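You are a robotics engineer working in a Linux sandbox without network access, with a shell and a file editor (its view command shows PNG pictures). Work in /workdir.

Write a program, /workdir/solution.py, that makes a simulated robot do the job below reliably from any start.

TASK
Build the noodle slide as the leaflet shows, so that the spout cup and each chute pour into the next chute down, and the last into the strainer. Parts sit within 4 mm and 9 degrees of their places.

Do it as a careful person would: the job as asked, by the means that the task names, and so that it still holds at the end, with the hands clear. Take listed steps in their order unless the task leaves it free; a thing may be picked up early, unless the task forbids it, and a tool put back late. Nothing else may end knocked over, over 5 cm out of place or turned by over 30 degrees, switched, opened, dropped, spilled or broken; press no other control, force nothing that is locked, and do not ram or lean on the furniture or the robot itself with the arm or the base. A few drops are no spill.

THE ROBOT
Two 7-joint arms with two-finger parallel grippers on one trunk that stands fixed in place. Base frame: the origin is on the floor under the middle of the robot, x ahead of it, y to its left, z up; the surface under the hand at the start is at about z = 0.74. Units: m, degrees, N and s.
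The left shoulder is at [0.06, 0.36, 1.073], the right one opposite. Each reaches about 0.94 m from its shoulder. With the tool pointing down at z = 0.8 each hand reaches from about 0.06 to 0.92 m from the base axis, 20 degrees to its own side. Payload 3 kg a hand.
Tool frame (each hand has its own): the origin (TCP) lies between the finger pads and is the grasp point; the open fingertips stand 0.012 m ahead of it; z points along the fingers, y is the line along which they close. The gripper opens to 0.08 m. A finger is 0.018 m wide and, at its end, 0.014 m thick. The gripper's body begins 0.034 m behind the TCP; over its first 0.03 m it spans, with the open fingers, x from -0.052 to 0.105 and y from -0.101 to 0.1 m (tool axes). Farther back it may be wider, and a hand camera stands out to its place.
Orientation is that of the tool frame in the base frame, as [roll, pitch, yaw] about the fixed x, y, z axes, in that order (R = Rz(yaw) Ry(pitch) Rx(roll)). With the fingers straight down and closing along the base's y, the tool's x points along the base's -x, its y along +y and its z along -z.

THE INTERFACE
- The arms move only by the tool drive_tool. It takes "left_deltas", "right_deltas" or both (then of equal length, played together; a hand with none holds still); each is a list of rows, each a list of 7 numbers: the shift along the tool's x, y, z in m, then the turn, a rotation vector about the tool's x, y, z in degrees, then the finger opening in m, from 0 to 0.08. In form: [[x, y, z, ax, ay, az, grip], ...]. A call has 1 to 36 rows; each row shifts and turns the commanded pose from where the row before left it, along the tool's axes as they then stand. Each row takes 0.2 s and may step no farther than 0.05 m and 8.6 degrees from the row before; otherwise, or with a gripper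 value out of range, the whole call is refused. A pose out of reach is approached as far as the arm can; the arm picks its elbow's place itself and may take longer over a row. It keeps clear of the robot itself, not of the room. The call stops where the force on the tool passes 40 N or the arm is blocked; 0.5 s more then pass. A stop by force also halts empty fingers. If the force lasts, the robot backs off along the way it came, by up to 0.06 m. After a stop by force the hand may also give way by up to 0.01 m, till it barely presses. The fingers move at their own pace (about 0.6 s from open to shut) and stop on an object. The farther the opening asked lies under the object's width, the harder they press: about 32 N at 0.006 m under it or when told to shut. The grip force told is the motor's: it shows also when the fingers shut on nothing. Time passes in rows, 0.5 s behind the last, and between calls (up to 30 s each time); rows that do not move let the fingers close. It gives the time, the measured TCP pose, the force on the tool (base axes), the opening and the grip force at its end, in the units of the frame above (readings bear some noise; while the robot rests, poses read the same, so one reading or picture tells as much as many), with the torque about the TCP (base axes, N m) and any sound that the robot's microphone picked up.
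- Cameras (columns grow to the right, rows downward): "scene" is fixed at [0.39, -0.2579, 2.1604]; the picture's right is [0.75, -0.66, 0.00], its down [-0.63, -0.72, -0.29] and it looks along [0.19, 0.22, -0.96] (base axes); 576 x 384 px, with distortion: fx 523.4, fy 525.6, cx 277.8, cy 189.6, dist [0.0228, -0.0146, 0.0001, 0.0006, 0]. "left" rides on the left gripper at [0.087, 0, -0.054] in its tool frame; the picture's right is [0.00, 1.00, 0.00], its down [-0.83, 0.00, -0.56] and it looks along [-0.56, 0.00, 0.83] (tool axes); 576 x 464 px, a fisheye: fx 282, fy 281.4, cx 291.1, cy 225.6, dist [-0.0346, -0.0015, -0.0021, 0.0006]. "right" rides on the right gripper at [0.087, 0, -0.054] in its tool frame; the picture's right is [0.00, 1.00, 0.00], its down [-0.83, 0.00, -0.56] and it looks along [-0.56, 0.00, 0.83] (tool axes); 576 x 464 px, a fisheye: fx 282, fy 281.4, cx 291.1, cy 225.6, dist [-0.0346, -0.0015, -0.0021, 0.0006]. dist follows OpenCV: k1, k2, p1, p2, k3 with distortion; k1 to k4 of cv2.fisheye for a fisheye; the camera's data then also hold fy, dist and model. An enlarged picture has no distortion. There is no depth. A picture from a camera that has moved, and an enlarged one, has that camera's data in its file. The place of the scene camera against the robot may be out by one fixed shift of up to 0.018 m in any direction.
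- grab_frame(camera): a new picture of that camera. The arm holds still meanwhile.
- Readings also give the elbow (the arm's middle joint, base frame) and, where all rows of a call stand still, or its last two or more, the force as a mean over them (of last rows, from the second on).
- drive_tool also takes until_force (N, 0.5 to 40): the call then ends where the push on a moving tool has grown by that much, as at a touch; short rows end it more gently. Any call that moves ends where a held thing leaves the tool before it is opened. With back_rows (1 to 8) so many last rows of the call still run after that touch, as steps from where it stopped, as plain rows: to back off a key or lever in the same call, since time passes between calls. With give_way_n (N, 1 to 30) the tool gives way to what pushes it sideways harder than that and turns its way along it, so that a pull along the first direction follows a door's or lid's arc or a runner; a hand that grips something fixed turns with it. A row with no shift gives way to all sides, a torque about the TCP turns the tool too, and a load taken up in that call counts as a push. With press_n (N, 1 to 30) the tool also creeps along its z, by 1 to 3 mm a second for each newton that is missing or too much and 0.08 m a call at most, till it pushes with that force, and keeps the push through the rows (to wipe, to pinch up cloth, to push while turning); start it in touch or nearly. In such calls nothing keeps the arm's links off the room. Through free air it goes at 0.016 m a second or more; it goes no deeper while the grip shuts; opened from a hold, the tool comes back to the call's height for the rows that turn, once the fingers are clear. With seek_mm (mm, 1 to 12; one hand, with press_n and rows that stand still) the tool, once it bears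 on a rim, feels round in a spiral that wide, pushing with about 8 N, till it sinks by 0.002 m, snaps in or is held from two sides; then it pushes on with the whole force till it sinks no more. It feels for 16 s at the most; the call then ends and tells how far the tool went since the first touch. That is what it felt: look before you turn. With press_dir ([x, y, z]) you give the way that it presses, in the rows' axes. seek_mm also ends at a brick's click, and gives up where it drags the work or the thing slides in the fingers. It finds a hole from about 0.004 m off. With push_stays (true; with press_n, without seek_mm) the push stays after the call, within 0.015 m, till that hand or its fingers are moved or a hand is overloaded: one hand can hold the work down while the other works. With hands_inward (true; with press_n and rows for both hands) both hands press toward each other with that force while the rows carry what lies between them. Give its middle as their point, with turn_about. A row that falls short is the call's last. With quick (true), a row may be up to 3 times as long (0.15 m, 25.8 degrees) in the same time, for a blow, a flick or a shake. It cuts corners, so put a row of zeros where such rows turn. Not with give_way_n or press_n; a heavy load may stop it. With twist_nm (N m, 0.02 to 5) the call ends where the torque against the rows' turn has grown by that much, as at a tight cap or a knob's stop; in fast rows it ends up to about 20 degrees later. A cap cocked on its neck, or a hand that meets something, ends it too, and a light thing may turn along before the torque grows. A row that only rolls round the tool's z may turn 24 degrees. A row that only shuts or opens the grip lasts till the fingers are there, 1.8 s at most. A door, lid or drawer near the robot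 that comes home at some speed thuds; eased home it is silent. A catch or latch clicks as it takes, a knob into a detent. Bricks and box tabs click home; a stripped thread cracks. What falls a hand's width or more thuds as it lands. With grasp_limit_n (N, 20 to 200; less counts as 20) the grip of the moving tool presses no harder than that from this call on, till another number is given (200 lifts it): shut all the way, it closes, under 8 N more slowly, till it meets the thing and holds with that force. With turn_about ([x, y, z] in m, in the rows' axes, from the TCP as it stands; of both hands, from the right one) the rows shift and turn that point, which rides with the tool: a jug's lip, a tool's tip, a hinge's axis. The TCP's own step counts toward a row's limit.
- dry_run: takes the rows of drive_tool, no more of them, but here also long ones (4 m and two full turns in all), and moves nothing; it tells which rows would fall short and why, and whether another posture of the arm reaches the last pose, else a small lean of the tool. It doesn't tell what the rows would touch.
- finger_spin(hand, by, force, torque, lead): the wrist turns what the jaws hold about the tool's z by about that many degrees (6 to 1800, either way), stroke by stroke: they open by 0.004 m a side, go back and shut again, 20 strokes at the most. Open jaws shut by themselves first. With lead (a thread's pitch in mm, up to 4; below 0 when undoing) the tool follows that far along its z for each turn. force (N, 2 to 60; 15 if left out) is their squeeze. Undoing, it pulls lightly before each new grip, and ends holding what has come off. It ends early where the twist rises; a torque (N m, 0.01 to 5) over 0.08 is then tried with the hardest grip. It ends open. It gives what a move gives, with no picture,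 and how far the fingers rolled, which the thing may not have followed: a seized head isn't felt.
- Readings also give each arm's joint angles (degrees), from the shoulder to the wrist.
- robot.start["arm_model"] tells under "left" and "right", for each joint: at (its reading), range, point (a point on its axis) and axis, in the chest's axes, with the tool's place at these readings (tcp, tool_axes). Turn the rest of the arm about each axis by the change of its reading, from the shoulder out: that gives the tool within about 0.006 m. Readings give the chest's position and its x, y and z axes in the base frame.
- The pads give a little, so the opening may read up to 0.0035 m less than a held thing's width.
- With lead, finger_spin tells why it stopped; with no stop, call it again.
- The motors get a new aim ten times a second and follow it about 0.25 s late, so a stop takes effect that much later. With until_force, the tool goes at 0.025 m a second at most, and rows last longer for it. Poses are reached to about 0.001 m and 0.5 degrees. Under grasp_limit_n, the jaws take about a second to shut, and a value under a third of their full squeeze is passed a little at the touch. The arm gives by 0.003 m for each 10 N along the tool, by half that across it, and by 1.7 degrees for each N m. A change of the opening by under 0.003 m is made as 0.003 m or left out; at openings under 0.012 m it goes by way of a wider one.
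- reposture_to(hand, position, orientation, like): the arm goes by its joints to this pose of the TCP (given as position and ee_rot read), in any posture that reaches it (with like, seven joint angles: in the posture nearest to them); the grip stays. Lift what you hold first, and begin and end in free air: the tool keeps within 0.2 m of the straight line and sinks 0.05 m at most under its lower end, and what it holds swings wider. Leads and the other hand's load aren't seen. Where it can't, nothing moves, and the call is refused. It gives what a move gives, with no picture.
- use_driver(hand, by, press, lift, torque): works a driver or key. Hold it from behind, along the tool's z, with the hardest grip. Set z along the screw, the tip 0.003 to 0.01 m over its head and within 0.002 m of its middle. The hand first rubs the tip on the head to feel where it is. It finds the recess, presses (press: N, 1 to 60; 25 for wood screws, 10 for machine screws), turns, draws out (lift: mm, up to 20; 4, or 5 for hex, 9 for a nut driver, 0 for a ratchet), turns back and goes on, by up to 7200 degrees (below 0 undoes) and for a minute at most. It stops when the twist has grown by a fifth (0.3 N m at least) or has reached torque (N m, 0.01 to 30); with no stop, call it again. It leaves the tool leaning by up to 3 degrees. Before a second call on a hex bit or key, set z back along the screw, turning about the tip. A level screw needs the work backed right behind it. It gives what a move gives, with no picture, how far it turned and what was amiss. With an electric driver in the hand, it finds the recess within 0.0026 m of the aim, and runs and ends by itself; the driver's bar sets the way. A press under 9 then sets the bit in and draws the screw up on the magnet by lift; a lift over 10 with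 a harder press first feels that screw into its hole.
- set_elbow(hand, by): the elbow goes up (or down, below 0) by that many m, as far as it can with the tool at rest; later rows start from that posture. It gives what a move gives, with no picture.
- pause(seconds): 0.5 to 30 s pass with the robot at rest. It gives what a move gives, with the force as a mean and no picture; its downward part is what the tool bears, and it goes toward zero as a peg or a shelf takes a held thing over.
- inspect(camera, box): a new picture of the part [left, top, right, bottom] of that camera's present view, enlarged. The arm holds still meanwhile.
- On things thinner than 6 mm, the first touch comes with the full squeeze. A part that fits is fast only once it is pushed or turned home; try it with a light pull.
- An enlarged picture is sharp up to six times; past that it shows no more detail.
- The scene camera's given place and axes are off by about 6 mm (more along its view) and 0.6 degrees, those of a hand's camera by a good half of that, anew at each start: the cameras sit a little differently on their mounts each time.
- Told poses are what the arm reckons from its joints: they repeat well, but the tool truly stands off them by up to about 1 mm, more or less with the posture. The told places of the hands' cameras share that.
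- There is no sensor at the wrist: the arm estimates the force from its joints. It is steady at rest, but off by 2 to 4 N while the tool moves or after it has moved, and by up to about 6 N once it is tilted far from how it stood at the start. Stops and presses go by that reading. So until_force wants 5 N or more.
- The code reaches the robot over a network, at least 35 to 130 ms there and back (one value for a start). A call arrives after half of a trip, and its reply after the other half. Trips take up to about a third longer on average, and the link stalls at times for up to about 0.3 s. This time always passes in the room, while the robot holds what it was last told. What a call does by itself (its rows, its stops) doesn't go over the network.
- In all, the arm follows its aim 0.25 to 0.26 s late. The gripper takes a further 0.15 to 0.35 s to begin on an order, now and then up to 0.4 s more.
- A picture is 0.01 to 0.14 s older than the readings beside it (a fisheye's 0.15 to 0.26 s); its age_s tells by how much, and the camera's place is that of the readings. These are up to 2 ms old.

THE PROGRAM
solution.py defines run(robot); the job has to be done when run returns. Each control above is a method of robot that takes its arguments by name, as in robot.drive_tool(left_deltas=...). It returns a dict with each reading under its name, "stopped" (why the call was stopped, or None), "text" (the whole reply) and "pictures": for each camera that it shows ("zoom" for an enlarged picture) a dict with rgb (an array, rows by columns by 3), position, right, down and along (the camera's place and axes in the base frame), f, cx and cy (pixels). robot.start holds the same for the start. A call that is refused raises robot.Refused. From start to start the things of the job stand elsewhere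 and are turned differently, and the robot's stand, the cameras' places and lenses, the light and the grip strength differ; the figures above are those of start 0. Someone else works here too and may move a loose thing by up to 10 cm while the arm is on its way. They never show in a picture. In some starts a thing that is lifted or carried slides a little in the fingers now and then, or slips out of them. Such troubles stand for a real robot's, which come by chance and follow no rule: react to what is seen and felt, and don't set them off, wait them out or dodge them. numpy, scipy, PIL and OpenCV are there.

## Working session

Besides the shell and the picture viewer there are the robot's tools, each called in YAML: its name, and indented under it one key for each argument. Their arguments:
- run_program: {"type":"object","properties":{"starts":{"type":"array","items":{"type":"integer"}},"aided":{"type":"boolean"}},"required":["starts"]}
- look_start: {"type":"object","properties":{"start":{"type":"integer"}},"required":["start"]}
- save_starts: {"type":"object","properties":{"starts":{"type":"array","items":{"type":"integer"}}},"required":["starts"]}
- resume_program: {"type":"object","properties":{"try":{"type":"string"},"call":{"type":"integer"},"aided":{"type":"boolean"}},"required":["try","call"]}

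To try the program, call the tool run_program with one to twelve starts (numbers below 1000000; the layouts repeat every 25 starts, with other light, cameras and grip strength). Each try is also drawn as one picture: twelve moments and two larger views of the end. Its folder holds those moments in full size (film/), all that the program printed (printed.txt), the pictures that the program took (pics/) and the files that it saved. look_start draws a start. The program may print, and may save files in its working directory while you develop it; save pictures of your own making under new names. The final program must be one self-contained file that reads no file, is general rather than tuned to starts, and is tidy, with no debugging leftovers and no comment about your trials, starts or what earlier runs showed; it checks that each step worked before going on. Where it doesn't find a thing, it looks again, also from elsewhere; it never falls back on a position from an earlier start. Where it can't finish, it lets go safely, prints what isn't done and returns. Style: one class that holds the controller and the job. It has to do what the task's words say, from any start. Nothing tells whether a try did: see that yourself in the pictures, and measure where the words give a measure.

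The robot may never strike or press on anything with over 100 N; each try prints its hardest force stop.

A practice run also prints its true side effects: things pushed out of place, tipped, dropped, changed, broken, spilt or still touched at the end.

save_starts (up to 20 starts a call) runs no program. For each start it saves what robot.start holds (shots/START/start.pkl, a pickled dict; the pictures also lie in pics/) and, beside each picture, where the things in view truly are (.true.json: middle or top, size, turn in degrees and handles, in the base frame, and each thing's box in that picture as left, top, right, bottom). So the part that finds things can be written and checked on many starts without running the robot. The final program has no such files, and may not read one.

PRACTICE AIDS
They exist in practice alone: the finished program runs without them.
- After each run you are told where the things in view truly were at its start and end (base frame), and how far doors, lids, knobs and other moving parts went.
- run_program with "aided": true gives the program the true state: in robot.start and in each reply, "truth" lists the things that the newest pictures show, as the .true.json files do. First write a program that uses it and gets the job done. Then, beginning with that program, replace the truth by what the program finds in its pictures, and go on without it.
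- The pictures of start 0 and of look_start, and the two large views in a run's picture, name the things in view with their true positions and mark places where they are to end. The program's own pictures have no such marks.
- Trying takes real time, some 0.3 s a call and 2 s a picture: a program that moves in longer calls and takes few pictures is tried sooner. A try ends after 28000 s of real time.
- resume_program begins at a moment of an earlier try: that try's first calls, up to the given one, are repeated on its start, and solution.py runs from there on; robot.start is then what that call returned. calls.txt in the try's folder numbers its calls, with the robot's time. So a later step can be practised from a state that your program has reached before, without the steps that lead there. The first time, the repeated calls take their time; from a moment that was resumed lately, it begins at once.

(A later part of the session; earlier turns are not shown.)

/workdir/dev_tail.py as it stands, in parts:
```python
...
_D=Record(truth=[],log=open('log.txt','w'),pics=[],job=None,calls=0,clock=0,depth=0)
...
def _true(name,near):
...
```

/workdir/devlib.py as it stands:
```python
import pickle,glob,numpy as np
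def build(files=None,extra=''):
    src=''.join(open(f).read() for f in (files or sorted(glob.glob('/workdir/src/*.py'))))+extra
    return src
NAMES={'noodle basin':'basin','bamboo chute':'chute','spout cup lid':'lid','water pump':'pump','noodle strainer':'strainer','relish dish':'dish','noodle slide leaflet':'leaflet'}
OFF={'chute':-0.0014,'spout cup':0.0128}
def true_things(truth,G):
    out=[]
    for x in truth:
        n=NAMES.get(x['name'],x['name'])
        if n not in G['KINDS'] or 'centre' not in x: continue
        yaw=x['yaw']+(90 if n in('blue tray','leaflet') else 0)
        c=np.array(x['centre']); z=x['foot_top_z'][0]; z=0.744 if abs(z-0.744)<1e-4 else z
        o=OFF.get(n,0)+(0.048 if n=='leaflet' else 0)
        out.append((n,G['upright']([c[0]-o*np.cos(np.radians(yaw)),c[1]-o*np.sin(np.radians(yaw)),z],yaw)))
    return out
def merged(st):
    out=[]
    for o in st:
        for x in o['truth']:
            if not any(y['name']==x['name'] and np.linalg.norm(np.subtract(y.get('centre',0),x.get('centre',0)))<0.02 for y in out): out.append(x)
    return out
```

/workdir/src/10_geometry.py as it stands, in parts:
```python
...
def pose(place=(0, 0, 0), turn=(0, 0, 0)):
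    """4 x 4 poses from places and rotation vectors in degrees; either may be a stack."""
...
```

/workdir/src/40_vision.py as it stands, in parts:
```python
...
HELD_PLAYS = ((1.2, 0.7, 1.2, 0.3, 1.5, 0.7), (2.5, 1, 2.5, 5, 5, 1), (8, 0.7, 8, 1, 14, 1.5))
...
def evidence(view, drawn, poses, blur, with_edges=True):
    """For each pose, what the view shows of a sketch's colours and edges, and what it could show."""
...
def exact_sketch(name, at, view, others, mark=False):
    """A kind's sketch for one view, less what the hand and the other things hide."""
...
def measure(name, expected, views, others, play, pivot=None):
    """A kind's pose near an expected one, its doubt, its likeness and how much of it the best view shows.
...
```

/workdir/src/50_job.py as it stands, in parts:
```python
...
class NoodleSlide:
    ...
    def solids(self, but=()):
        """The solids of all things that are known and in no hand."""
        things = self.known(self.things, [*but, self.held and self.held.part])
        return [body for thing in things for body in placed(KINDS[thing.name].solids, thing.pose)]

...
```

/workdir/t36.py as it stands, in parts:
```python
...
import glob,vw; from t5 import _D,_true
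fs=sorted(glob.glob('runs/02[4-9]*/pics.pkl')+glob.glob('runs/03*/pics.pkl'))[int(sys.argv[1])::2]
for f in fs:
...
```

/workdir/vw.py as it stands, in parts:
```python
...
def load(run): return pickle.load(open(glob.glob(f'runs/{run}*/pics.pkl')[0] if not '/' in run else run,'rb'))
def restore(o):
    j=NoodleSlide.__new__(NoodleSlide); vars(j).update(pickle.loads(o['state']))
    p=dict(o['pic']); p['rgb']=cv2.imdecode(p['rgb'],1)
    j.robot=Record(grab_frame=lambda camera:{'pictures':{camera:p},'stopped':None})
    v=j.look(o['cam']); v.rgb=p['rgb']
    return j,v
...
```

```bash
cd /workdir && sed -n 380,730p src/50_job.py
```

```text
        fits = [measure(thing.name, thing.pose, views, self.solids([thing]), BASIN_PLAYS[1])
                for thing in (self.basin, *tops)]
        if np.median([fit.likeness for fit in fits]) < 0.75 * LIKE_ENOUGH:
            self.note_missing(self.basin)
            if not self.find(self.basin, views):
                self.look_for(self.basin)
        self.note_basin(self.basin.pose)
        self.note_basin(self.measure_basin(views))
        for part in tops:
            found = self.measure_seated(part, views)
            if not found.sits_right:
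                found = self.measure_seated(part, self.look_about(place_of(part.pose), 2) or views)
            if not found.sits_right:
                part.last_seen, part.pose, part.seat = part.pose, found.pose if found.shown else None, None
                raise RuntimeError(f"the {part.name} doesn't sit in its place")
        self.slide_in_doubt = False

    def catch_up(self):
        """Finds all that the job needs and that is missing."""
        for thing in (self.basin, *self.trays, *self.parts):
            if thing.pose is None:
                self.look_for(thing)
        if self.slide_in_doubt:
            self.check_slide()

    # ------------------------------------------------------------ planning

    def efforts(self, places, grips, hands, twists=(0,)):
        """How hard it is for each hand to set a part down at each place by each grip, and to turn it there."""
        tools, which = np.unique([grip.tool for grip in grips], axis=0, return_inverse=True)
        stops = np.array([upright(HOVER * UP), *upright(yaw=np.unique(np.linspace(min(twists), max(twists), 3)))])
        tools = places[:, None] @ stops[:, None, None] @ tools
        strains = np.array([strain(posture(self.shoulder[hand], tools).joints).max(0) for hand in hands])
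        return strains[..., which.ravel()] + [grip.cost / 2 for grip in grips]

    def ways(self, part, start, ends, twists, surcharge=0.0):
        """Ways to bring a part from the start (None: from the hand that holds it) to one of the ends, easiest first."""
        def fits(place, turns):
            key = (hand, grip.opening, turns, np.round(place @ grip.tool + 1e-9, 4).tobytes())
            if key not in tested:
                tools = [*raised(place, np.linspace(0, HOVER, 5)), *place @ upright(yaw=turns)] @ grip.tool
                tested[key] = is_free(self.shoulder[hand], tools, hand_balls(grip.opening), MM, obstacles[hand])
            return tested[key]

        obstacles, tested, routes_left = {hand: self.obstacles(hand, [part]) for hand in HANDS}, {}, 8
        hands, grips = ((self.held.hand,), [self.held.grip]) if start is None else (HANDS, grips_at(part.name, start))
        efforts = self.efforts(ends, grips, hands, twists) + surcharge + self.whims(len(hands), 1, len(grips))
        if start is not None:
            efforts += self.efforts(start[None], grips, hands)
        for index in np.argsort(efforts, axis=None)[:np.isfinite(efforts).sum()]:
            side, which_end, which_grip = np.unravel_index(index, efforts.shape)
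            hand, end, grip = hands[side], ends[which_end], grips[which_grip]
            if routes_left and (start is None or fits(start, (0,))) and fits(end, twists):
                lifted = self.tool(hand) if start is None else raised(start @ grip.tool, HOVER)
                goal, routes_left = raised(end @ grip.tool, HOVER), routes_left - 1
                way = partial(route, self.shoulder[hand], bodies=obstacles[hand])
                corners = way(lifted, goal, laden(part.name, grip))
                if corners and (start is None or way(self.parking(hand), lifted, hand_balls(grip.opening))):
                    yield Record(part=part, hand=hand, grip=grip, end=end, corners=corners, effort=efforts.flat[index])

    def spare_places(self, part):
        """Poses on the trays in which the part would stand clear of all others."""
        balls, places = outline_balls(part.name)[::7] + [0, 0, 0, 0.02], []
        chance, others = np.random.default_rng(0), self.solids([part, *self.trays])
        for tray in self.trays:
            spots = chance.uniform(-1, 1, (1500, 3)) * (KINDS[tray.name].solids[0].high - 0.04) * [1, 1, 0]
            tried = raised(tray.pose, TRAY_FLOOR) @ upright(spots, chance.uniform(0, 360, len(spots)))
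            places += islice((at for at in tried if not touches(moved(balls, at), others)), 90)
        return np.reshape(places, (-1, 4, 4))

    def plan(self, part, seat):
        """The easiest way to bring a part to the seat, or to a spare place from which there is a way on."""
        twists, grips = KINDS[part.name].twists, grips_of(part.name)
        start, goals = None if self.held else part.pose, fitting_turns(part.name, self.basin.pose @ seat)
        direct = None if has_fallen(part.pose) else next(self.ways(part, start, goals, twists), None)
        if not direct or not (self.held or part.shifts or direct.effort < DETOUR_EFFORT):
            places, last_leg = self.spare_places(part), self.efforts(goals, grips, HANDS, twists).min(1, keepdims=True)
            onward = (self.efforts(places, grips, HANDS) + last_leg).min((0, 2))[:, None] + DETOUR_EFFORT
            for way in self.ways(part, start, places, (0,), onward):
                if direct and direct.effort < way.effort:
                    break
                if any(self.ways(part, way.end, goals, twists)):
                    return Record(**vars(way), final=False)
        return direct and Record(**vars(direct), final=True)

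    def plan_clearing(self, part, loose):
        """A way to take a close neighbour away from a part that no hand gets at."""
        def distance(other, at):
            return length((middle_of(other.name, at) - middle_of(part.name, part.pose))[:2])

        for other in sorted(loose, key=lambda other: distance(other, other.pose)):
            if other is not part and distance(other, other.pose) < ELBOW_ROOM:
                places = [at for at in self.spare_places(other) if distance(other, at) > ELBOW_ROOM]
                for way in self.ways(other, other.pose, np.reshape(places, (-1, 4, 4)), (0,)):
                    return way
        raise RuntimeError(f"there is no way to bring the {part.name} to its seat")

    def building_effort(self, basin):
        """Roughly how hard the hands would find it to reach all seats, with the basin at this pose."""
        total = 0
        for name, seat in STEPS:
            goals = fitting_turns(name, basin @ seat)[:4 if KINDS[name].period else 1]
            efforts = self.efforts(goals, grips_of(name), HANDS, KINDS[name].twists).min((1, 2))
            on_the_left = np.mean([part.pose[1, 3] for part in self.parts if part.name == name]) > 0
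            total += min(*efforts + DETOUR_EFFORT * np.array([on_the_left, not on_the_left]), 30)
        return total

    def basin_slides(self):
        """Free slides to the table's near edge as (path, turn), the most useful first: a pull, then maybe a swing."""
        def near_edge(name, at):
            return apply(at, model(name).points)[:, 0].min()

        def slide(start, aside, turn):
            pull = max(near_edge("basin", start @ upright(yaw=turn)) - table_edge, 0)
            shares = np.linspace(0, 1, 9)[1:]
            return pose(np.outer(shares, (-pull, aside, 0))) @ start @ upright(yaw=shares * turn)

        table_edge = min(near_edge(tray.name, tray.pose) for tray in self.trays) - TRAY_FROM_EDGE
        rim, slides = outline_balls("basin")[::9] + [0, 0, 0, 6 * MM], []
        for aside in np.arange(-4, 5) * 0.02:
            pull = slide(self.basin.pose, aside, 0)
            if touches(moved(rim, pull), self.solids([self.basin, self.leaflet])):
                continue
            slides.append((self.building_effort(pull[-1]) + 4 * abs(aside), pull[-1:], 0))
            for turn in (-90, -60, -30, 30, 60, 90):
                swing = slide(pull[-1], 0, turn)
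                swept, others = moved(rim, swing), self.solids([self.basin])
                if not touches(swept, others):
                    effort = self.building_effort(swing[-1]) + 4 * abs(aside) + 1 + abs(turn) / 90
                    effort += 4 * touches(swept + [0, 0, 0, FORK_PLAY], others)
                    slides.append((effort, np.vstack([pull[-1:], swing]), turn))
        staying = self.building_effort(self.basin.pose) - 0.5
        return [(path, turn) for effort, path, turn in sorted(slides, key=lambda each: each[0]) if effort < staying]

    # ------------------------------------------------------------ handling

    def hover(self, hand, tool, opening):
        """Brings the empty hand over a pose, and gives its view from there."""
        self.park(OTHER[hand])
        self.opening[hand] = min(opening, WIDE_OPEN)
        self.go(hand, above(tool))
        self.raise_elbow(hand)
        view = self.look(hand)
        self.watch(view)
        return view

    def grasp(self, hand, tool, width):
        """Lowers the hovering hand to a pose close under it, and shuts it on something of this width."""
        if not is_near(above(tool), self.tool(hand)):
            raise RuntimeError("the grip has to be planned anew")
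        opening = self.opening[hand]
        if self.drive(hand, [above(tool, HOVER - 3 * MM), tool], until_force=7):
            self.move(hand, above(tool))
            raise RuntimeError(f"the {hand} hand met something on its way down")
        self.drive(hand, opening=0, rest=1)
        if abs(self.gap(hand) - width) > 4 * MM:
            self.let_go(hand, opening)
            raise RuntimeError(f"the {hand} hand didn't get its grip")

    def let_go(self, hand, opening):
        self.held = None
        self.move(hand, above(self.tool(hand)), opening=opening)

    def slide_basin(self, hand, path, pinch, fork):
        """Pulls the basin to the path's first pose by a pinch, and swings it through the others by the fork."""
        self.slide_in_doubt = True
        self.check_loose(self.basin, self.hover(hand, self.basin.pose @ pinch, WALL_OPENING))
        self.grasp(hand, self.basin.pose @ pinch, BASIN_WALL * MM)
        if not self.drive(hand, path[:1] @ pinch, until_force=25) and len(path) > 1:
            self.drive(hand, path @ fork, WALL_OPENING, until_force=25)
        self.note_basin(path[-1])
        self.let_go(hand, self.gap(hand) + 12 * MM)
        self.check_slide()
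        miss = step_between(self.basin.pose, path[-1])
        if length(miss[:3]) > 0.02 or abs(miss[5]) > 10:
            raise RuntimeError("the basin didn't slide along")

    def draw_basin_near(self):
        """Slides the basin by its near wall to where the hands reach all of it."""
        self.catch_up()
        square = upright(yaw=wrap(yaw_of(self.basin.pose), 90) - yaw_of(self.basin.pose))
        wall = np.array([BASIN_WALL / 2 - BASIN_HALF @ abs(square[:2, 0]), 0, 33]) * MM
        for path, turn in self.basin_slides():
            pinches, forks = square @ pointing(wall, np.add.outer([0, np.sign(turn) * FORK_ANGLE], [-90, 90]))
            tools = np.vstack([[self.basin.pose @ pinches, path[0] @ pinches], path[:, None] @ forks])
            efforts = np.array([strain(posture(self.shoulder[hand], tools).joints).max(0) for hand in HANDS])
            side, which = np.unravel_index(np.argmin(efforts), efforts.shape)
            hand, obstacles = HANDS[side], self.obstacles(HANDS[side], [self.basin])
            if is_free(self.shoulder[hand], tools[:, which], hand_balls(WALL_OPENING), 3 * MM, obstacles):
                return self.slide_basin(hand, path, pinches[which], forks[which])

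    def choose(self):
        """The way for the next step's part; but first for whatever is loose in the basin or stands in the way.

        Of like parts the one nearest to the basin goes first, before the growing slide hems it in.
        """
        loose = sorted((part for part in self.parts if part.seat is None), key=lambda part: -part.pose[2, 3])
        astray = [part for part in loose if self.is_over(self.basin, place_of(part.pose))[0]][:1]
        name, seat = next(step for step in self.open_steps() if not astray or step[0] == astray[0].name)
        wanted = astray or sorted((part for part in loose if part.name == name),
                                  key=lambda part: (not part.shifts, length(place_of(part.pose - self.basin.pose))))
        ways = filter(None, (self.plan(part, seat) for part in wanted))
        return next(ways, None) or self.plan_clearing(wanted[0], loose)

    def fetch(self, way):
        """Picks up the part at the start of its way."""
        part, hand, grip = way.part, way.hand, way.grip
        self.check_loose(part, self.hover(hand, part.pose @ grip.tool, grip.opening))
        self.grasp(hand, part.pose @ grip.tool, grip.width)
        askew = step_between(part.pose @ grip.tool, self.tool(hand)) * [1, 0, 1, 0, 1, 0]
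        grip = Record(**{**vars(grip), "tool": nudged(grip.tool, askew)})
        self.held = Record(hand=hand, part=part, grip=grip, tries=0)
        self.move(hand, raised(self.tool(hand), HOVER), rest=0)

    def lower(self, goal, depth=12 * MM, twists=(0,)):
        """Lowers the held part to its goal, at need twisting it under a light push. Tells at which twist it sank."""
        def height():
            return part.pose[2, 3] - goal[2, 3]

        hand, part, grip = self.held.hand, self.held.part, self.held.grip.tool
        if not is_near(raised(goal @ grip, HOVER), self.tool(hand)):
            raise RuntimeError("the way down has to be planned anew")
        down, sunk = (-UP @ (goal @ grip)[:3, :3]).tolist(), max(0.6 * depth, 3 * MM)
        self.move(hand, raised(goal, depth + 10 * MM) @ grip, rest=1)
        self.drive(hand, [raised(goal, -3 * MM) @ grip], until_force=6)
        for before, twist in zip((0, *twists), twists):
            if twist != before:
                self.drive(hand, [part.pose @ upright(yaw=twist - before) @ grip], rest=1, press_n=7, press_dir=down)
            if abs(height()) > 1.8 * MM and height() < 0.7 * depth:
                self.drive(hand, rest=4, press_n=9, press_dir=down)
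            if height() < sunk:
                break
        if -4.5 * MM < height() < sunk:
            return twist
        self.slide_in_doubt = True
        self.move(hand, raised(self.tool(hand), HOVER - height()))
        raise RuntimeError(f"the {part.name} didn't sink into its place")

    def carry(self, way):
        """Carries the held part to over the end of its way, and gives the view from there."""
        self.move(way.hand, *way.corners)
        self.raise_elbow(way.hand)
        view = self.look(way.hand)
        self.check_held(view)
        view = self.past_load(view)
        self.watch(view)
        return view

    def set_down(self, way):
        """Sets the held part down at a spare place; if it has given trouble, it is then looked at afresh."""
        self.carry(way)
        self.lower(way.end)
        self.let_go(way.hand, way.grip.opening)
        way.part.pose, way.part.shifts = way.end, way.part.shifts + 1
        if self.setbacks:
            self.note_missing(way.part)

    def put_aside(self):
        """Sets down on a tray what is held, if anything is."""
        if self.held:
            self.park(OTHER[self.held.hand])
            way = next(self.ways(self.held.part, None, self.spare_places(self.held.part), (0,)), None)
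            if not way:
                self.rise(self.held.hand)
                raise RuntimeError(f"there is no room for the {self.held.part.name}")
            self.set_down(way)

    def aim(self, seat, view):
        """Where a seat is, by the basin and by the part that it lies on, which each try allows more play."""
        goal, support = self.measure_basin([view]) @ seat, self.top_of_tower(seat)
        if support:
            self.check_seated(support, view)
            found = self.measure_seated(support, [view], SEATED_PLAYS[:self.held.tries])
            if found.shown and found.sits_right:
                goal[:3, 3] = place_of(found.pose @ inverse(support.seat) @ seat)
        return goal

    def deliver(self, seat):
        """Puts the held part on its seat, or down where another grip can take it over."""
        hand, part, kind_of_part = self.held.hand, self.held.part, KINDS[self.held.part.name]
        self.held.tries += 1
        self.park(OTHER[hand])
        way = self.plan(part, seat)
        if not way:
            return self.put_aside()
        if not way.final:
            return self.set_down(way)
        seat = inverse(self.basin.pose) @ way.end
        twist = self.lower(self.aim(seat, self.carry(way)), kind_of_part.depth, kind_of_part.twists)
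        part.seat, self.setbacks = seat @ upright(yaw=twist), 0
        self.let_go(hand, way.grip.opening)
        self.note_basin(self.basin.pose)
        self.check_seated(part, self.look(hand))

    # ------------------------------------------------------------ the whole

    def build(self):
        """Takes the leaflet's open steps in their order, and looks the finished slide over."""
        for _ in range(5 * len(STEPS)):
            self.catch_up()
            if not self.open_steps():
                return self.check_slide()
            name, seat = self.open_steps()[0]
            if not self.held:
                self.fetch(self.choose())
            elif self.held.part.name == name and self.held.tries < 3:
                self.deliver(seat)
            else:
                self.put_aside()
        raise RuntimeError("the work doesn't get on")

    def withdraw(self):
        """Sets straight down what is still held, and takes both hands away."""
        if self.held:
            hand = self.held.hand
            self.drive(hand, [raised(self.tool(hand), TABLE_HEIGHT - self.held.part.pose[2, 3])], until_force=6)
            self.let_go(hand, WIDE_OPEN)
        for hand in HANDS:
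            self.park(hand)

    def persist(self, action, tries):
        """Takes an action up anew until it has worked. Tells whether it has."""
        told = None
        for _ in range(tries):
            try:
                action()
                return True
            except RuntimeError as trouble:
                self.setbacks += 1
                if str(trouble) != told:
                    told = str(trouble)
                    print(f"Trouble: {told}.")
        return False

    def run(self):
        done = self.persist(self.come_forward, 3) and self.persist(self.survey, 3)
        if done:
            self.persist(self.draw_basin_near, 7)
            done = self.persist(self.build, 20)
        self.persist(self.put_aside, 2)
        self.persist(self.withdraw, 4)
        if done:
            print("The noodle slide is built.")
        else:
            print("Not done:", ", ".join(name for name, _ in self.open_steps()) or "the last check")


def run(robot):
    NoodleSlide(robot).run()
```

```bash
cd /workdir && cat t34.py; echo ------; cat t5.py; echo ------; cat dev_tail.py; echo -----; cat lg.sh; cat mk.sh; ls
```

```text
from t5 import *
from t5 import _D,_err
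imgs=[]
for r,i in (('042_start218',46),('042_start235',15)):
    P=load(r); j,v=restore(P[i]); _D.truth=P[i]['truth']; part=j.held.part
    img=cv2.resize(v.rgb[...,::-1].copy(),None,fx=3,fy=3,interpolation=cv2.INTER_CUBIC)
    imgs.append(img[450:1290,560:1200].copy())
    for k,play in enumerate(HELD_PLAYS):
        m=measure(part.name,part.pose,[v],j.solids(),play,v.tool)
        d=exact_sketch(part.name,m.pose,v,j.solids()); e=evidence(v,d,m.pose[None],1)
        print(r,round(m.likeness,2),_err(part.name,m.pose),e[0,0],e[1,0],model(part.name).palette)
        if k!=1: overlay(img,v,part.name,m.pose,3,[(0,0,255),0,(255,0,0)][k])
    imgs.append(img[450:1290,560:1200])
sheet([cv2.resize(i,None,fx=.7,fy=.7,interpolation=cv2.INTER_AREA) for i in imgs],4)
------
from vw import *
import time as _t
src=open("dev_tail.py").read()
exec(src[src.index('_NAMES='):src.index('class _Rob')].replace("open('log.txt','w')","None"))
if __name__=='__main__':
  P=load(sys.argv[1])
  for i,o in enumerate(P):
    j,v=restore(o); _D.truth=o['truth']
    if not j.held or o['cam']!=j.held.hand: continue
    h=j.held; tool=j.tool(h.hand); n=h.part.name
    nominal=min(grips_of(n),key=lambda g:length(step_between(g.tool,h.grip.tool)*[300,300,300,1,1,1])).tool
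    exp=tool@inverse(nominal)
    m=measure(n,exp,[v],[],(1.2,1.5,1.5,0.3,1.5,0.7),tool)
    b=measure('basin',j.basin.pose,[v],j.bodies([j.basin])+placed(KINDS[n].solids,m.pose),(3,3,1,.15,.15,1))
    print(i,n,'like %.2f'%m.likeness,'step',step_between(tool,m.pose@nominal)*[1e3,1e3,1e3,1,1,1],'sd',np.sqrt(np.diag(m.doubt))*[1e3,1e3,1e3,1,1,1],'\n     prior',_err(n,exp),'| meas',_err(n,m.pose),'| basin',_err('basin',b.pose))
------


# ======================= DEV ONLY
import pickle as _pk, time as _t, traceback as _tb, functools as _ft
np.set_printoptions(precision=1, suppress=True, linewidth=220)
_NAMES={'noodle basin':'basin','bamboo chute':'chute','spout cup lid':'lid','water pump':'pump','noodle strainer':'strainer','relish dish':'dish','noodle slide leaflet':'leaflet'}
_D=Record(truth=[],log=open('log.txt','w'),pics=[],job=None,calls=0,clock=0,depth=0)
_T0=_t.time()
def _L(*a):
    print('%4d %6.1f %5.0f'%(_D.calls,_D.clock,_t.time()-_T0),' '*_D.depth,*a,file=_D.log,flush=True)
def _true(name,near):
    best=None
    for x in _D.truth or []:
        if _NAMES.get(x['name'],x['name'])==name and 'centre' in x:
            yaw=x['yaw']+(90 if name in('blue tray','leaflet') else 0); o={'chute':-0.0014,'spout cup':0.0128,'leaflet':0.048}.get(name,0)
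            a=upright([x['centre'][0]-o*np.cos(np.radians(yaw)),x['centre'][1]-o*np.sin(np.radians(yaw)),x['foot_top_z'][0]],yaw)
            d=length(place_of(a)-place_of(near))
            if best is None or d<best[0]: best=(d,a,x)
    return best
def _err(name,at):
    b=_true(name,at)
    if not b: return 'no truth'
    mid=apply(at,model(name).middle*[0,0,1])[0]; e=mid-place_of(b[1]); e[2]=at[2,3]-b[1][2,3]
    return 'err %s yaw %.1f lean %.1f/%s'%(e*1000,wrap(yaw_of(at)-yaw_of(b[1]),KINDS[name].period or 90) if KINDS[name].period or name=='pump' else 0,lean_of(at),b[2].get('tilt'))
def _watch(old,out):
    j=_D.job; held=None
    if j.held:
        h=j.held.hand; at=pose(out[h+'_position']); at[:3,:3]=Rotation.from_euler('xyz',out[h+'_ee_rot'],degrees=True).as_matrix()
        t=_true(j.held.part.name,at@inverse(j.held.grip.tool))
        if t and t[0]<0.08:
            held=t[2]; rel=apply(inverse(at),held['centre'])[0]*1000
            if getattr(_D,'rel',None) is None or _D.rel[0] is not j.held: _D.rel=(j.held,rel)
            elif length(rel-_D.rel[1])>2.5: _L('!!SLID',held['name'],rel-_D.rel[1],'tilt',held.get('tilt'),'z',held['foot_top_z'][0]); _D.rel=(j.held,rel)
    for x in _D.truth:
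        if x is held or 'centre' not in x: continue
        c=[y for y in old or [] if y['name']==x['name'] and 'centre' in y]
        if not c or len(c)<sum(y['name']==x['name'] for y in _D.truth): continue
        y=min(c,key=lambda y:length(np.subtract(y['centre'],x['centre']))); d=np.subtract(x['centre'],y['centre'])*1000
        if length(d)>4 or abs(x.get('tilt',0)-y.get('tilt',0))>5: _L('!!MOVED',x['name'],d,'to',x['centre'],'yaw',y.get('yaw'),x.get('yaw'),'tilt',x.get('tilt'),'foot',x.get('foot_top_z',[0])[0],[(h,out[h+'_position']) for h in HANDS])
class _Rob:
    def __init__(s,r): s.r=r; s.start=r.start; s.Refused=r.Refused; _D.truth=r.start.get('truth')
    def __getattr__(s,n):
        def f(**k):
            out=getattr(s.r,n)(**k); _D.calls+=1; _D.clock=out.get('clock',_D.clock)
            if out.get('truth') is not None:
                _old=_D.truth; _D.truth=out['truth']
                if 'clock' in out: _watch(_old,out)
            if n=='grab_frame':
                p=dict(out['pictures'][k['camera']]); p['rgb']=cv2.imencode('.png',p['rgb'])[1]
                _D.pics.append(dict(cam=k['camera'],pic=p,truth=out.get('truth'),call=_D.calls,state=_state()))
                _L('PIC',len(_D.pics)-1,k['camera'])
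            elif n=='drive_tool':
                h='left' if 'left_deltas' in k else 'right'; o={a:b for a,b in k.items() if 'deltas' not in a and a!='press_dir'}
                extra=[l for l in out['text'].split('\n') if l.strip() and not l.startswith(('left_','right_','chest','clock'))]
                j=_D.job; at=pose(out[h+'_position']); at[:3,:3]=Rotation.from_euler('xyz',out[h+'_ee_rot'],degrees=True).as_matrix()
                dj=np.array(out[h+'_joint angles'])-posture(j.shoulder[h],at).joints
                if o or out['stopped'] or abs(dj).max()>45 or (h=='left' and j.things[2].pose is not None and out['left_elbow'][1]>j.things[2].pose[1,3]+0.19) or any('sound' in l.lower() for l in extra): _L('drive',h,len(k[h+'_deltas']),o,np.array(out[h+'_position'])*1000,'F',np.array(out[h+'_ft_force']),'w',out[h+'_gripper_width'],'N',out[h+'_finger_force'],'stop:',out['stopped'] and ('force' if 'as much as was asked' in out['stopped'] else out['stopped']),[l for l in extra if 'sound' in l.lower()], ('DJ',dj,out[h+'_joint angles']) if abs(dj).max()>45 else '',('ELBOW',out['left_elbow']) if h=='left' and j.things[2].pose is not None and out['left_elbow'][1]>j.things[2].pose[1,3]+0.19 else '')
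            else: _L(n,k,out['stopped'])
            return out
        return f
def _state():
    j=_D.job
    d={k:v for k,v in vars(j).items() if k not in('robot','reading')}
    d['reading']={k:v for k,v in j.reading.items() if k not in('pictures','text','truth','arm_model')}
    return _pk.dumps(d)
def _wrap(name,after=None):
    f=getattr(NoodleSlide,name)
    def g(self,*a,**k):
        t0=_t.process_time(); _D.depth+=1
        try: r=f(self,*a,**k)
        except Exception as e:
            _D.depth-=1; _L(name,'RAISES',repr(e)); raise
        _D.depth-=1
        _L(name,after(self,a,r) if after else '','cpu %.1f'%(_t.process_time()-t0)); return r
    setattr(NoodleSlide,name,g)
_best_fit=best_fit; _examine=examine
def _show(tag,name,expected,m): _L(' ',tag,name,'like %.2f share %.2f'%(m.likeness,m.share),'step',step_between(expected,m.pose)*[1e3,1e3,1e3,1,1,1],_err(name,m.pose))
def best_fit(name,expected,views,others,plays,pivot=None):
    m=_best_fit(name,expected,views,others,plays,pivot); _show('fit%d'%len(views),name,expected,m); return m
def examine(name,at,views,others):
    m=_examine(name,at,views,others)
    if len(views)==1: _show('exam',name,at,m)
    return m
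def _way(s,a,w):
    return w and '%s %s final=%s effort %.1f tilt %.0f open %.0f/%.0f along %.0f'%(w.part.name,w.hand,w.final,w.effort,(180-lean_of(w.grip.tool))*np.sign(-w.grip.tool[2,0]),w.grip.opening*1000,w.grip.width*1000,w.grip.tool[0,3]*1000)
_wrap('plan',_way)
_wrap('find',lambda s,a,r:(a[0].name,r and (np.round(place_of(a[0].pose),3).tolist(),_err(a[0].name,a[0].pose))))
_wrap('calibrate',lambda s,a,r:(len(a[0]),[place_of(m)*1e3 for m in s.mount.values()],_err('basin',s.basin.pose)))
_wrap('slide_basin',lambda s,a,r:(a[0],place_of(a[1][-1]).tolist(),yaw_of(a[1][-1]),_err('basin',s.basin.pose))); _wrap('plan_clearing',lambda s,a,r:r.part.name)
_wrap('lower',lambda s,a,r:'twist %s gap %.1f'%(r,1000*(s.held.part.pose[2,3]-a[0][2,3]))+' '+_err(s.held.part.name,a[0]))
_wrap('fetch',lambda s,a,r:'w %.1f '%(1000*s.reading[s.held.hand+'_gripper_width'])+_err(s.held.part.name,s.held.part.pose))
_wrap('deliver',lambda s,a,r:'==== open %d'%len(s.open_steps())); _wrap('look_for',lambda s,a,r:a[0].name)
_wrap('check_slide'); _wrap('withdraw'); _wrap('draw_basin_near'); _wrap('survey'); _wrap('put_aside')
def _verdict():
    T=[]
    for t in [_D.job.robot.r.grab_frame(camera='scene').get('truth')]+[p['truth'] for p in _D.pics[:-4:-1]]:
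        T+=[x for x in t or [] if 'centre' in x and not any(y['name']==x['name'] and length(np.subtract(y['centre'],x['centre']))<0.02 for y in T)]
    if not T: return
    _D.truth=T; b=_true('basin',pose())[1]; out=[]
    for name,seat in STEPS:
        t=_true(name,b@seat)
        if not t: out.append(name+' unseen'); continue
        e=place_of(t[1])-place_of(b@seat); y=wrap(yaw_of(t[1])-yaw_of(b@seat),KINDS[name].period or 90) if KINDS[name].period or name=='pump' else 0
        _L('END',name,e*1000,'yaw',y,'tilt',t[2].get('tilt'))
        if length(e)>0.003 or abs(y)>6 or t[2].get('tilt',0)>4: out.append('%s %.0fmm %.0f/%s'%(name,length(e)*1000,y,t[2].get('tilt')))
    print('VERDICT',out[:3] or 'ok')
def run(robot):
    _D.job=j=NoodleSlide(_Rob(robot))
    try: j.run()
    except Exception as e: _L(_tb.format_exc()); print('CRASH',repr(e))
    _pk.dump(_D.pics,open('pics.pkl','wb'))
    _verdict()
    _L('wall %.0f'%(_t.time()-_T0),'cpu %.0f'%_t.process_time())
-----
#!/bin/bash
# lg.sh run from to
awk -v a=$2 -v b=$3 '$1>=a && $1<=b' runs/$1*/log.txt | grep -v "find (" | sed 's/ sd \[[^]]*\]//; s/found \[[^]]*\] \[[^]]*\]//; s/stop: None \[\]//; s/cpu.*//; s/^ *\([0-9]*\) *[0-9.]* *[0-9]* /\1/; s/  */ /g; s/\[ /[/g; s/ \]/]/g; s/RuntimeError//; s/until_force/uf/; s/measure/m/' | cut -c1-${4:-190}
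#!/bin/bash
cd /workdir
if [ "$1" = final ]; then cat src/*.py > solution.py; else cat src/*.py dev_tail.py $2 > solution.py; fi
python3 -c "import ast;ast.parse(open('/workdir/solution.py').read())" && wc -l solution.py
[ "$1" = drop ] && cat drop_tail.py >> solution.py
exit 0
X1.pkl
X2.pkl
body.py
colours.py
dev_tail.py
devlib.py
dims.py
drop_tail.py
e1.py
e2.py
e3.py
e4.py
e5.py
e6.py
e7.py
ed.py
exp.py
fit1.py
fit2.py
lg.sh
lib0.py
mk.sh
montage.py
p1.py
pics
r1.txt
r2.txt
r3.txt
refit.py
runs
shots
showstore.py
solution.py
src
src_old6
src_old7
start0
t1.py
t10.py
t11.py
t12.py
t13.py
t14.py
t15.py
t16.py
t17.py
t18.py
t19.py
t2.py
t20.py
t21.py
t22.py
t23.py
t24.py
t25.py
t26.py
t27.py
t28.py
t29.py
t3.py
t30.py
t31.py
t32.py
t33.py
t34.py
t35.py
t36.py
t37.py
t4.py
t5.py
t6.py
t7.py
t8.py
t8b.py
t8c.py
t9.py
tools.py
tplan.py
tplan0.py
truths.py
v
vw.py
```

```bash
cd /workdir && cat vw.py; ls runs | tr '\n' ' ' | fold -w 200; du -sh runs; df -h /workdir | tail -1; cat t37.py
```

```text
from devlib import *
import sys,time
exec(build())
np.set_printoptions(precision=2,suppress=True,linewidth=200)
def load(run): return pickle.load(open(glob.glob(f'runs/{run}*/pics.pkl')[0] if not '/' in run else run,'rb'))
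def restore(o):
    j=NoodleSlide.__new__(NoodleSlide); vars(j).update(pickle.loads(o['state']))
    p=dict(o['pic']); p['rgb']=cv2.imdecode(p['rgb'],1)
    j.robot=Record(grab_frame=lambda camera:{'pictures':{camera:p},'stopped':None})
    v=j.look(o['cam']); v.rgb=p['rgb']
    return j,v
def overlay(img,v,name,at,S,col,others=[]):
    d=exact_sketch(name,at,v,others)
    for c,r in zip(*project(v,d.points,at)): cv2.circle(img,(int((c+.5)*S*4),int((r+.5)*S*4)),3,col,-1,cv2.LINE_AA,2)
def draw(o,S=2,names=None,box=None):
    j,v=restore(o)
    img=cv2.resize(v.rgb[...,::-1].copy(),None,fx=S,fy=S,interpolation=cv2.INTER_CUBIC)
    for t in j.things:
        at=t.pose
        if j.held and t is j.held.part: at=j.tool(j.held.hand)@inverse(j.held.grip.tool)
        if names is None or t.name in names: overlay(img,v,t.name,at,S,(0,0,255) if j.held and t is j.held.part else (255,0,255),j.solids([t]))
    if box: img=img[box[1]*S:box[3]*S,box[0]*S:box[2]*S]
    cv2.putText(img,str(o['call']),(5,20),0,0.7,(0,255,255),2)
    return img
def sheet(imgs,cols):
    while len(imgs)%cols: imgs.append(imgs[0]*0)
    cv2.imwrite('v/a.png',np.vstack([np.hstack(imgs[i:i+cols]) for i in range(0,len(imgs),cols)]))
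if __name__=='__main__':
    P=load(sys.argv[1]); idx=[int(i) for i in sys.argv[2].split()]
    S=int(sys.argv[3]); cols=int(sys.argv[4]); box=eval(sys.argv[5]) if len(sys.argv)>5 else None
    names=sys.argv[6].split(',') if len(sys.argv)>6 else None
    sheet([draw(P[i],S,names,box) for i in idx],cols)
003_start0 004_start0 005_start0 006_start6 007_start0 008_start0 009_start0 010_start0 011_start0 012_start0 013_start0 013_start10 013_start13 013_start15 013_start17 013_start20 013_start3 013_star
t6 014_start0 015_start0 016_start0 017_start0 017_start4 017_start9 018_start9 019_start9 020_start1 020_start10 020_start11 020_start12 020_start13 020_start14 020_start2 020_start3 020_start5 020_s
tart7 020_start8 020_start9 021_start10 021_start11 021_start12 021_start18 021_start21 021_start3 021_start6 021_start7 022_start6 023_start11 023_start15 023_start17 023_start20 023_start22 023_star
t3 023_start4 023_start6 024_start105 024_start11 024_start110 024_start113 024_start116 024_start119 024_start123 024_start22 025_start105 025_start110 025_start13 025_start22 026_start105 026_start1
3 026_start2 026_start22 027_start105 027_start13 027_start22 027_start7 028_start22 029_start106 029_start110 029_start111 029_start117 029_start118 029_start121 029_start135 029_start22 030_start117
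 031_start106 031_start117 031_start131 031_start143 032_start106 032_start128 032_start143 037_start128 037_start210 037_start214 037_start227 038_start128 038_start227 039_start227 040_start227 041_
start227 042_start203 042_start206 042_start212 042_start217 042_start218 042_start235 042_start236 042_start246 4.2G	runs
/dev/vda        252G  6.0G   76G   8% /
from t5 import *
import glob,re,vw; from t5 import _D,_true,_NAMES
ex=examine; got=[]
def e2(n,at,v,o):
    m=ex(n,at,v,o); got.append(m); return m
vw.examine=e2
fs=sorted(glob.glob('runs/02[4-9]*/log.txt')+glob.glob('runs/03*/log.txt'))[int(sys.argv[1])::2]
for f in fs:
  pics=[];cases=[]
  for l in open(f):
    m=re.search(r'PIC (\d+)',l)
    if m: pics.append(int(m[1]))
    elif 'RAISES' in l or 'look_for' in l or 'check_slide' in l: pics=[]
    m=re.search(r"^ *(\d+).* find \('(.*?)', \(",l)
    if m and int(m[1])>25 and m[2]!='basin' and pics: cases.append((m[2],list(pics)))
  if not cases: continue
  try: P=load(f.replace('log.txt','pics.pkl'))
  except Exception: continue
  for name,idx in cases:
    try:
      js=[restore(P[i]) for i in idx]; j=js[-1][0]; part=[p for p in j.parts if p.name==name and p.pose is None][0]; got.clear()
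      ok=j.find(part,[j.past_load(v) for _,v in js])
    except Exception as e: print(f[5:17],name,'ERR',repr(e)[:60]); continue
    T=[x for i in idx for x in P[i]['truth'] if _NAMES.get(x['name'],x['name'])==name]
    t=min(T,key=lambda x:length(middle_of(name,part.pose)-x['centre'])) if ok and T else None
    up=max([m.likeness for m in got if not has_fallen(m.pose)],default=0); fa=max([m.likeness for m in got if has_fallen(m.pose)],default=0)
    print(f[5:17],name,t and 'd %.0f lean %.0f/%s yaw %.0f'%(1000*length(middle_of(name,part.pose)-t['centre']),lean_of(part.pose),t['tilt'],wrap(yaw_of(part.pose)-t['yaw']) if name in('chute','spout cup') else 0),'up %.2f fallen %.2f'%(up,fa),flush=True)
```

```bash
cd /workdir && cat > t38.py <<'EOF'
from t5 import *
import glob; from t5 import _D,_true,_NAMES
fs=sorted(glob.glob('runs/02[4-9]*/pics.pkl')+glob.glob('runs/0[3-9]*/pics.pkl'))[int(sys.argv[1])::2]
out=[]
for f in fs:
  try: P=load(f)
  except Exception: continue
  for i,o in enumerate(P):
    try:
        st=pickle.loads(o['state'])
        if not st.get('held') or st['held'].hand!=o['cam']: continue
        j,v=restore(o); part=j.held.part; _D.truth=o['truth']
        t=_true(part.name,part.pose)
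        if not t or t[0]>0.06: continue
        fits=[]
        for play in HELD_PLAYS:
            m=measure(part.name,part.pose,[v],j.solids(),play,v.tool)
            d=exact_sketch(part.name,m.pose,v,j.solids()); e=evidence(v,d,m.pose[None],1)
            fits.append(dict(pose=m.pose,like=m.likeness,e=e[:,0]))
        out.append(dict(f=f[5:-9],i=i,name=part.name,prior=part.pose,tool=v.tool,fits=fits,truth=t[2],tp=t[1]))
    except Exception as e: print(f,i,repr(e)[:80]); break
pickle.dump(out,open('H%s.pkl'%sys.argv[1],'wb')); print(len(out))
EOF
(OMP_NUM_THREADS=1 timeout 560 python3 t38.py 0 & OMP_NUM_THREADS=1 timeout 560 python3 t38.py 1; wait) 2>&1 | tail -20
```

```text
261
370
```

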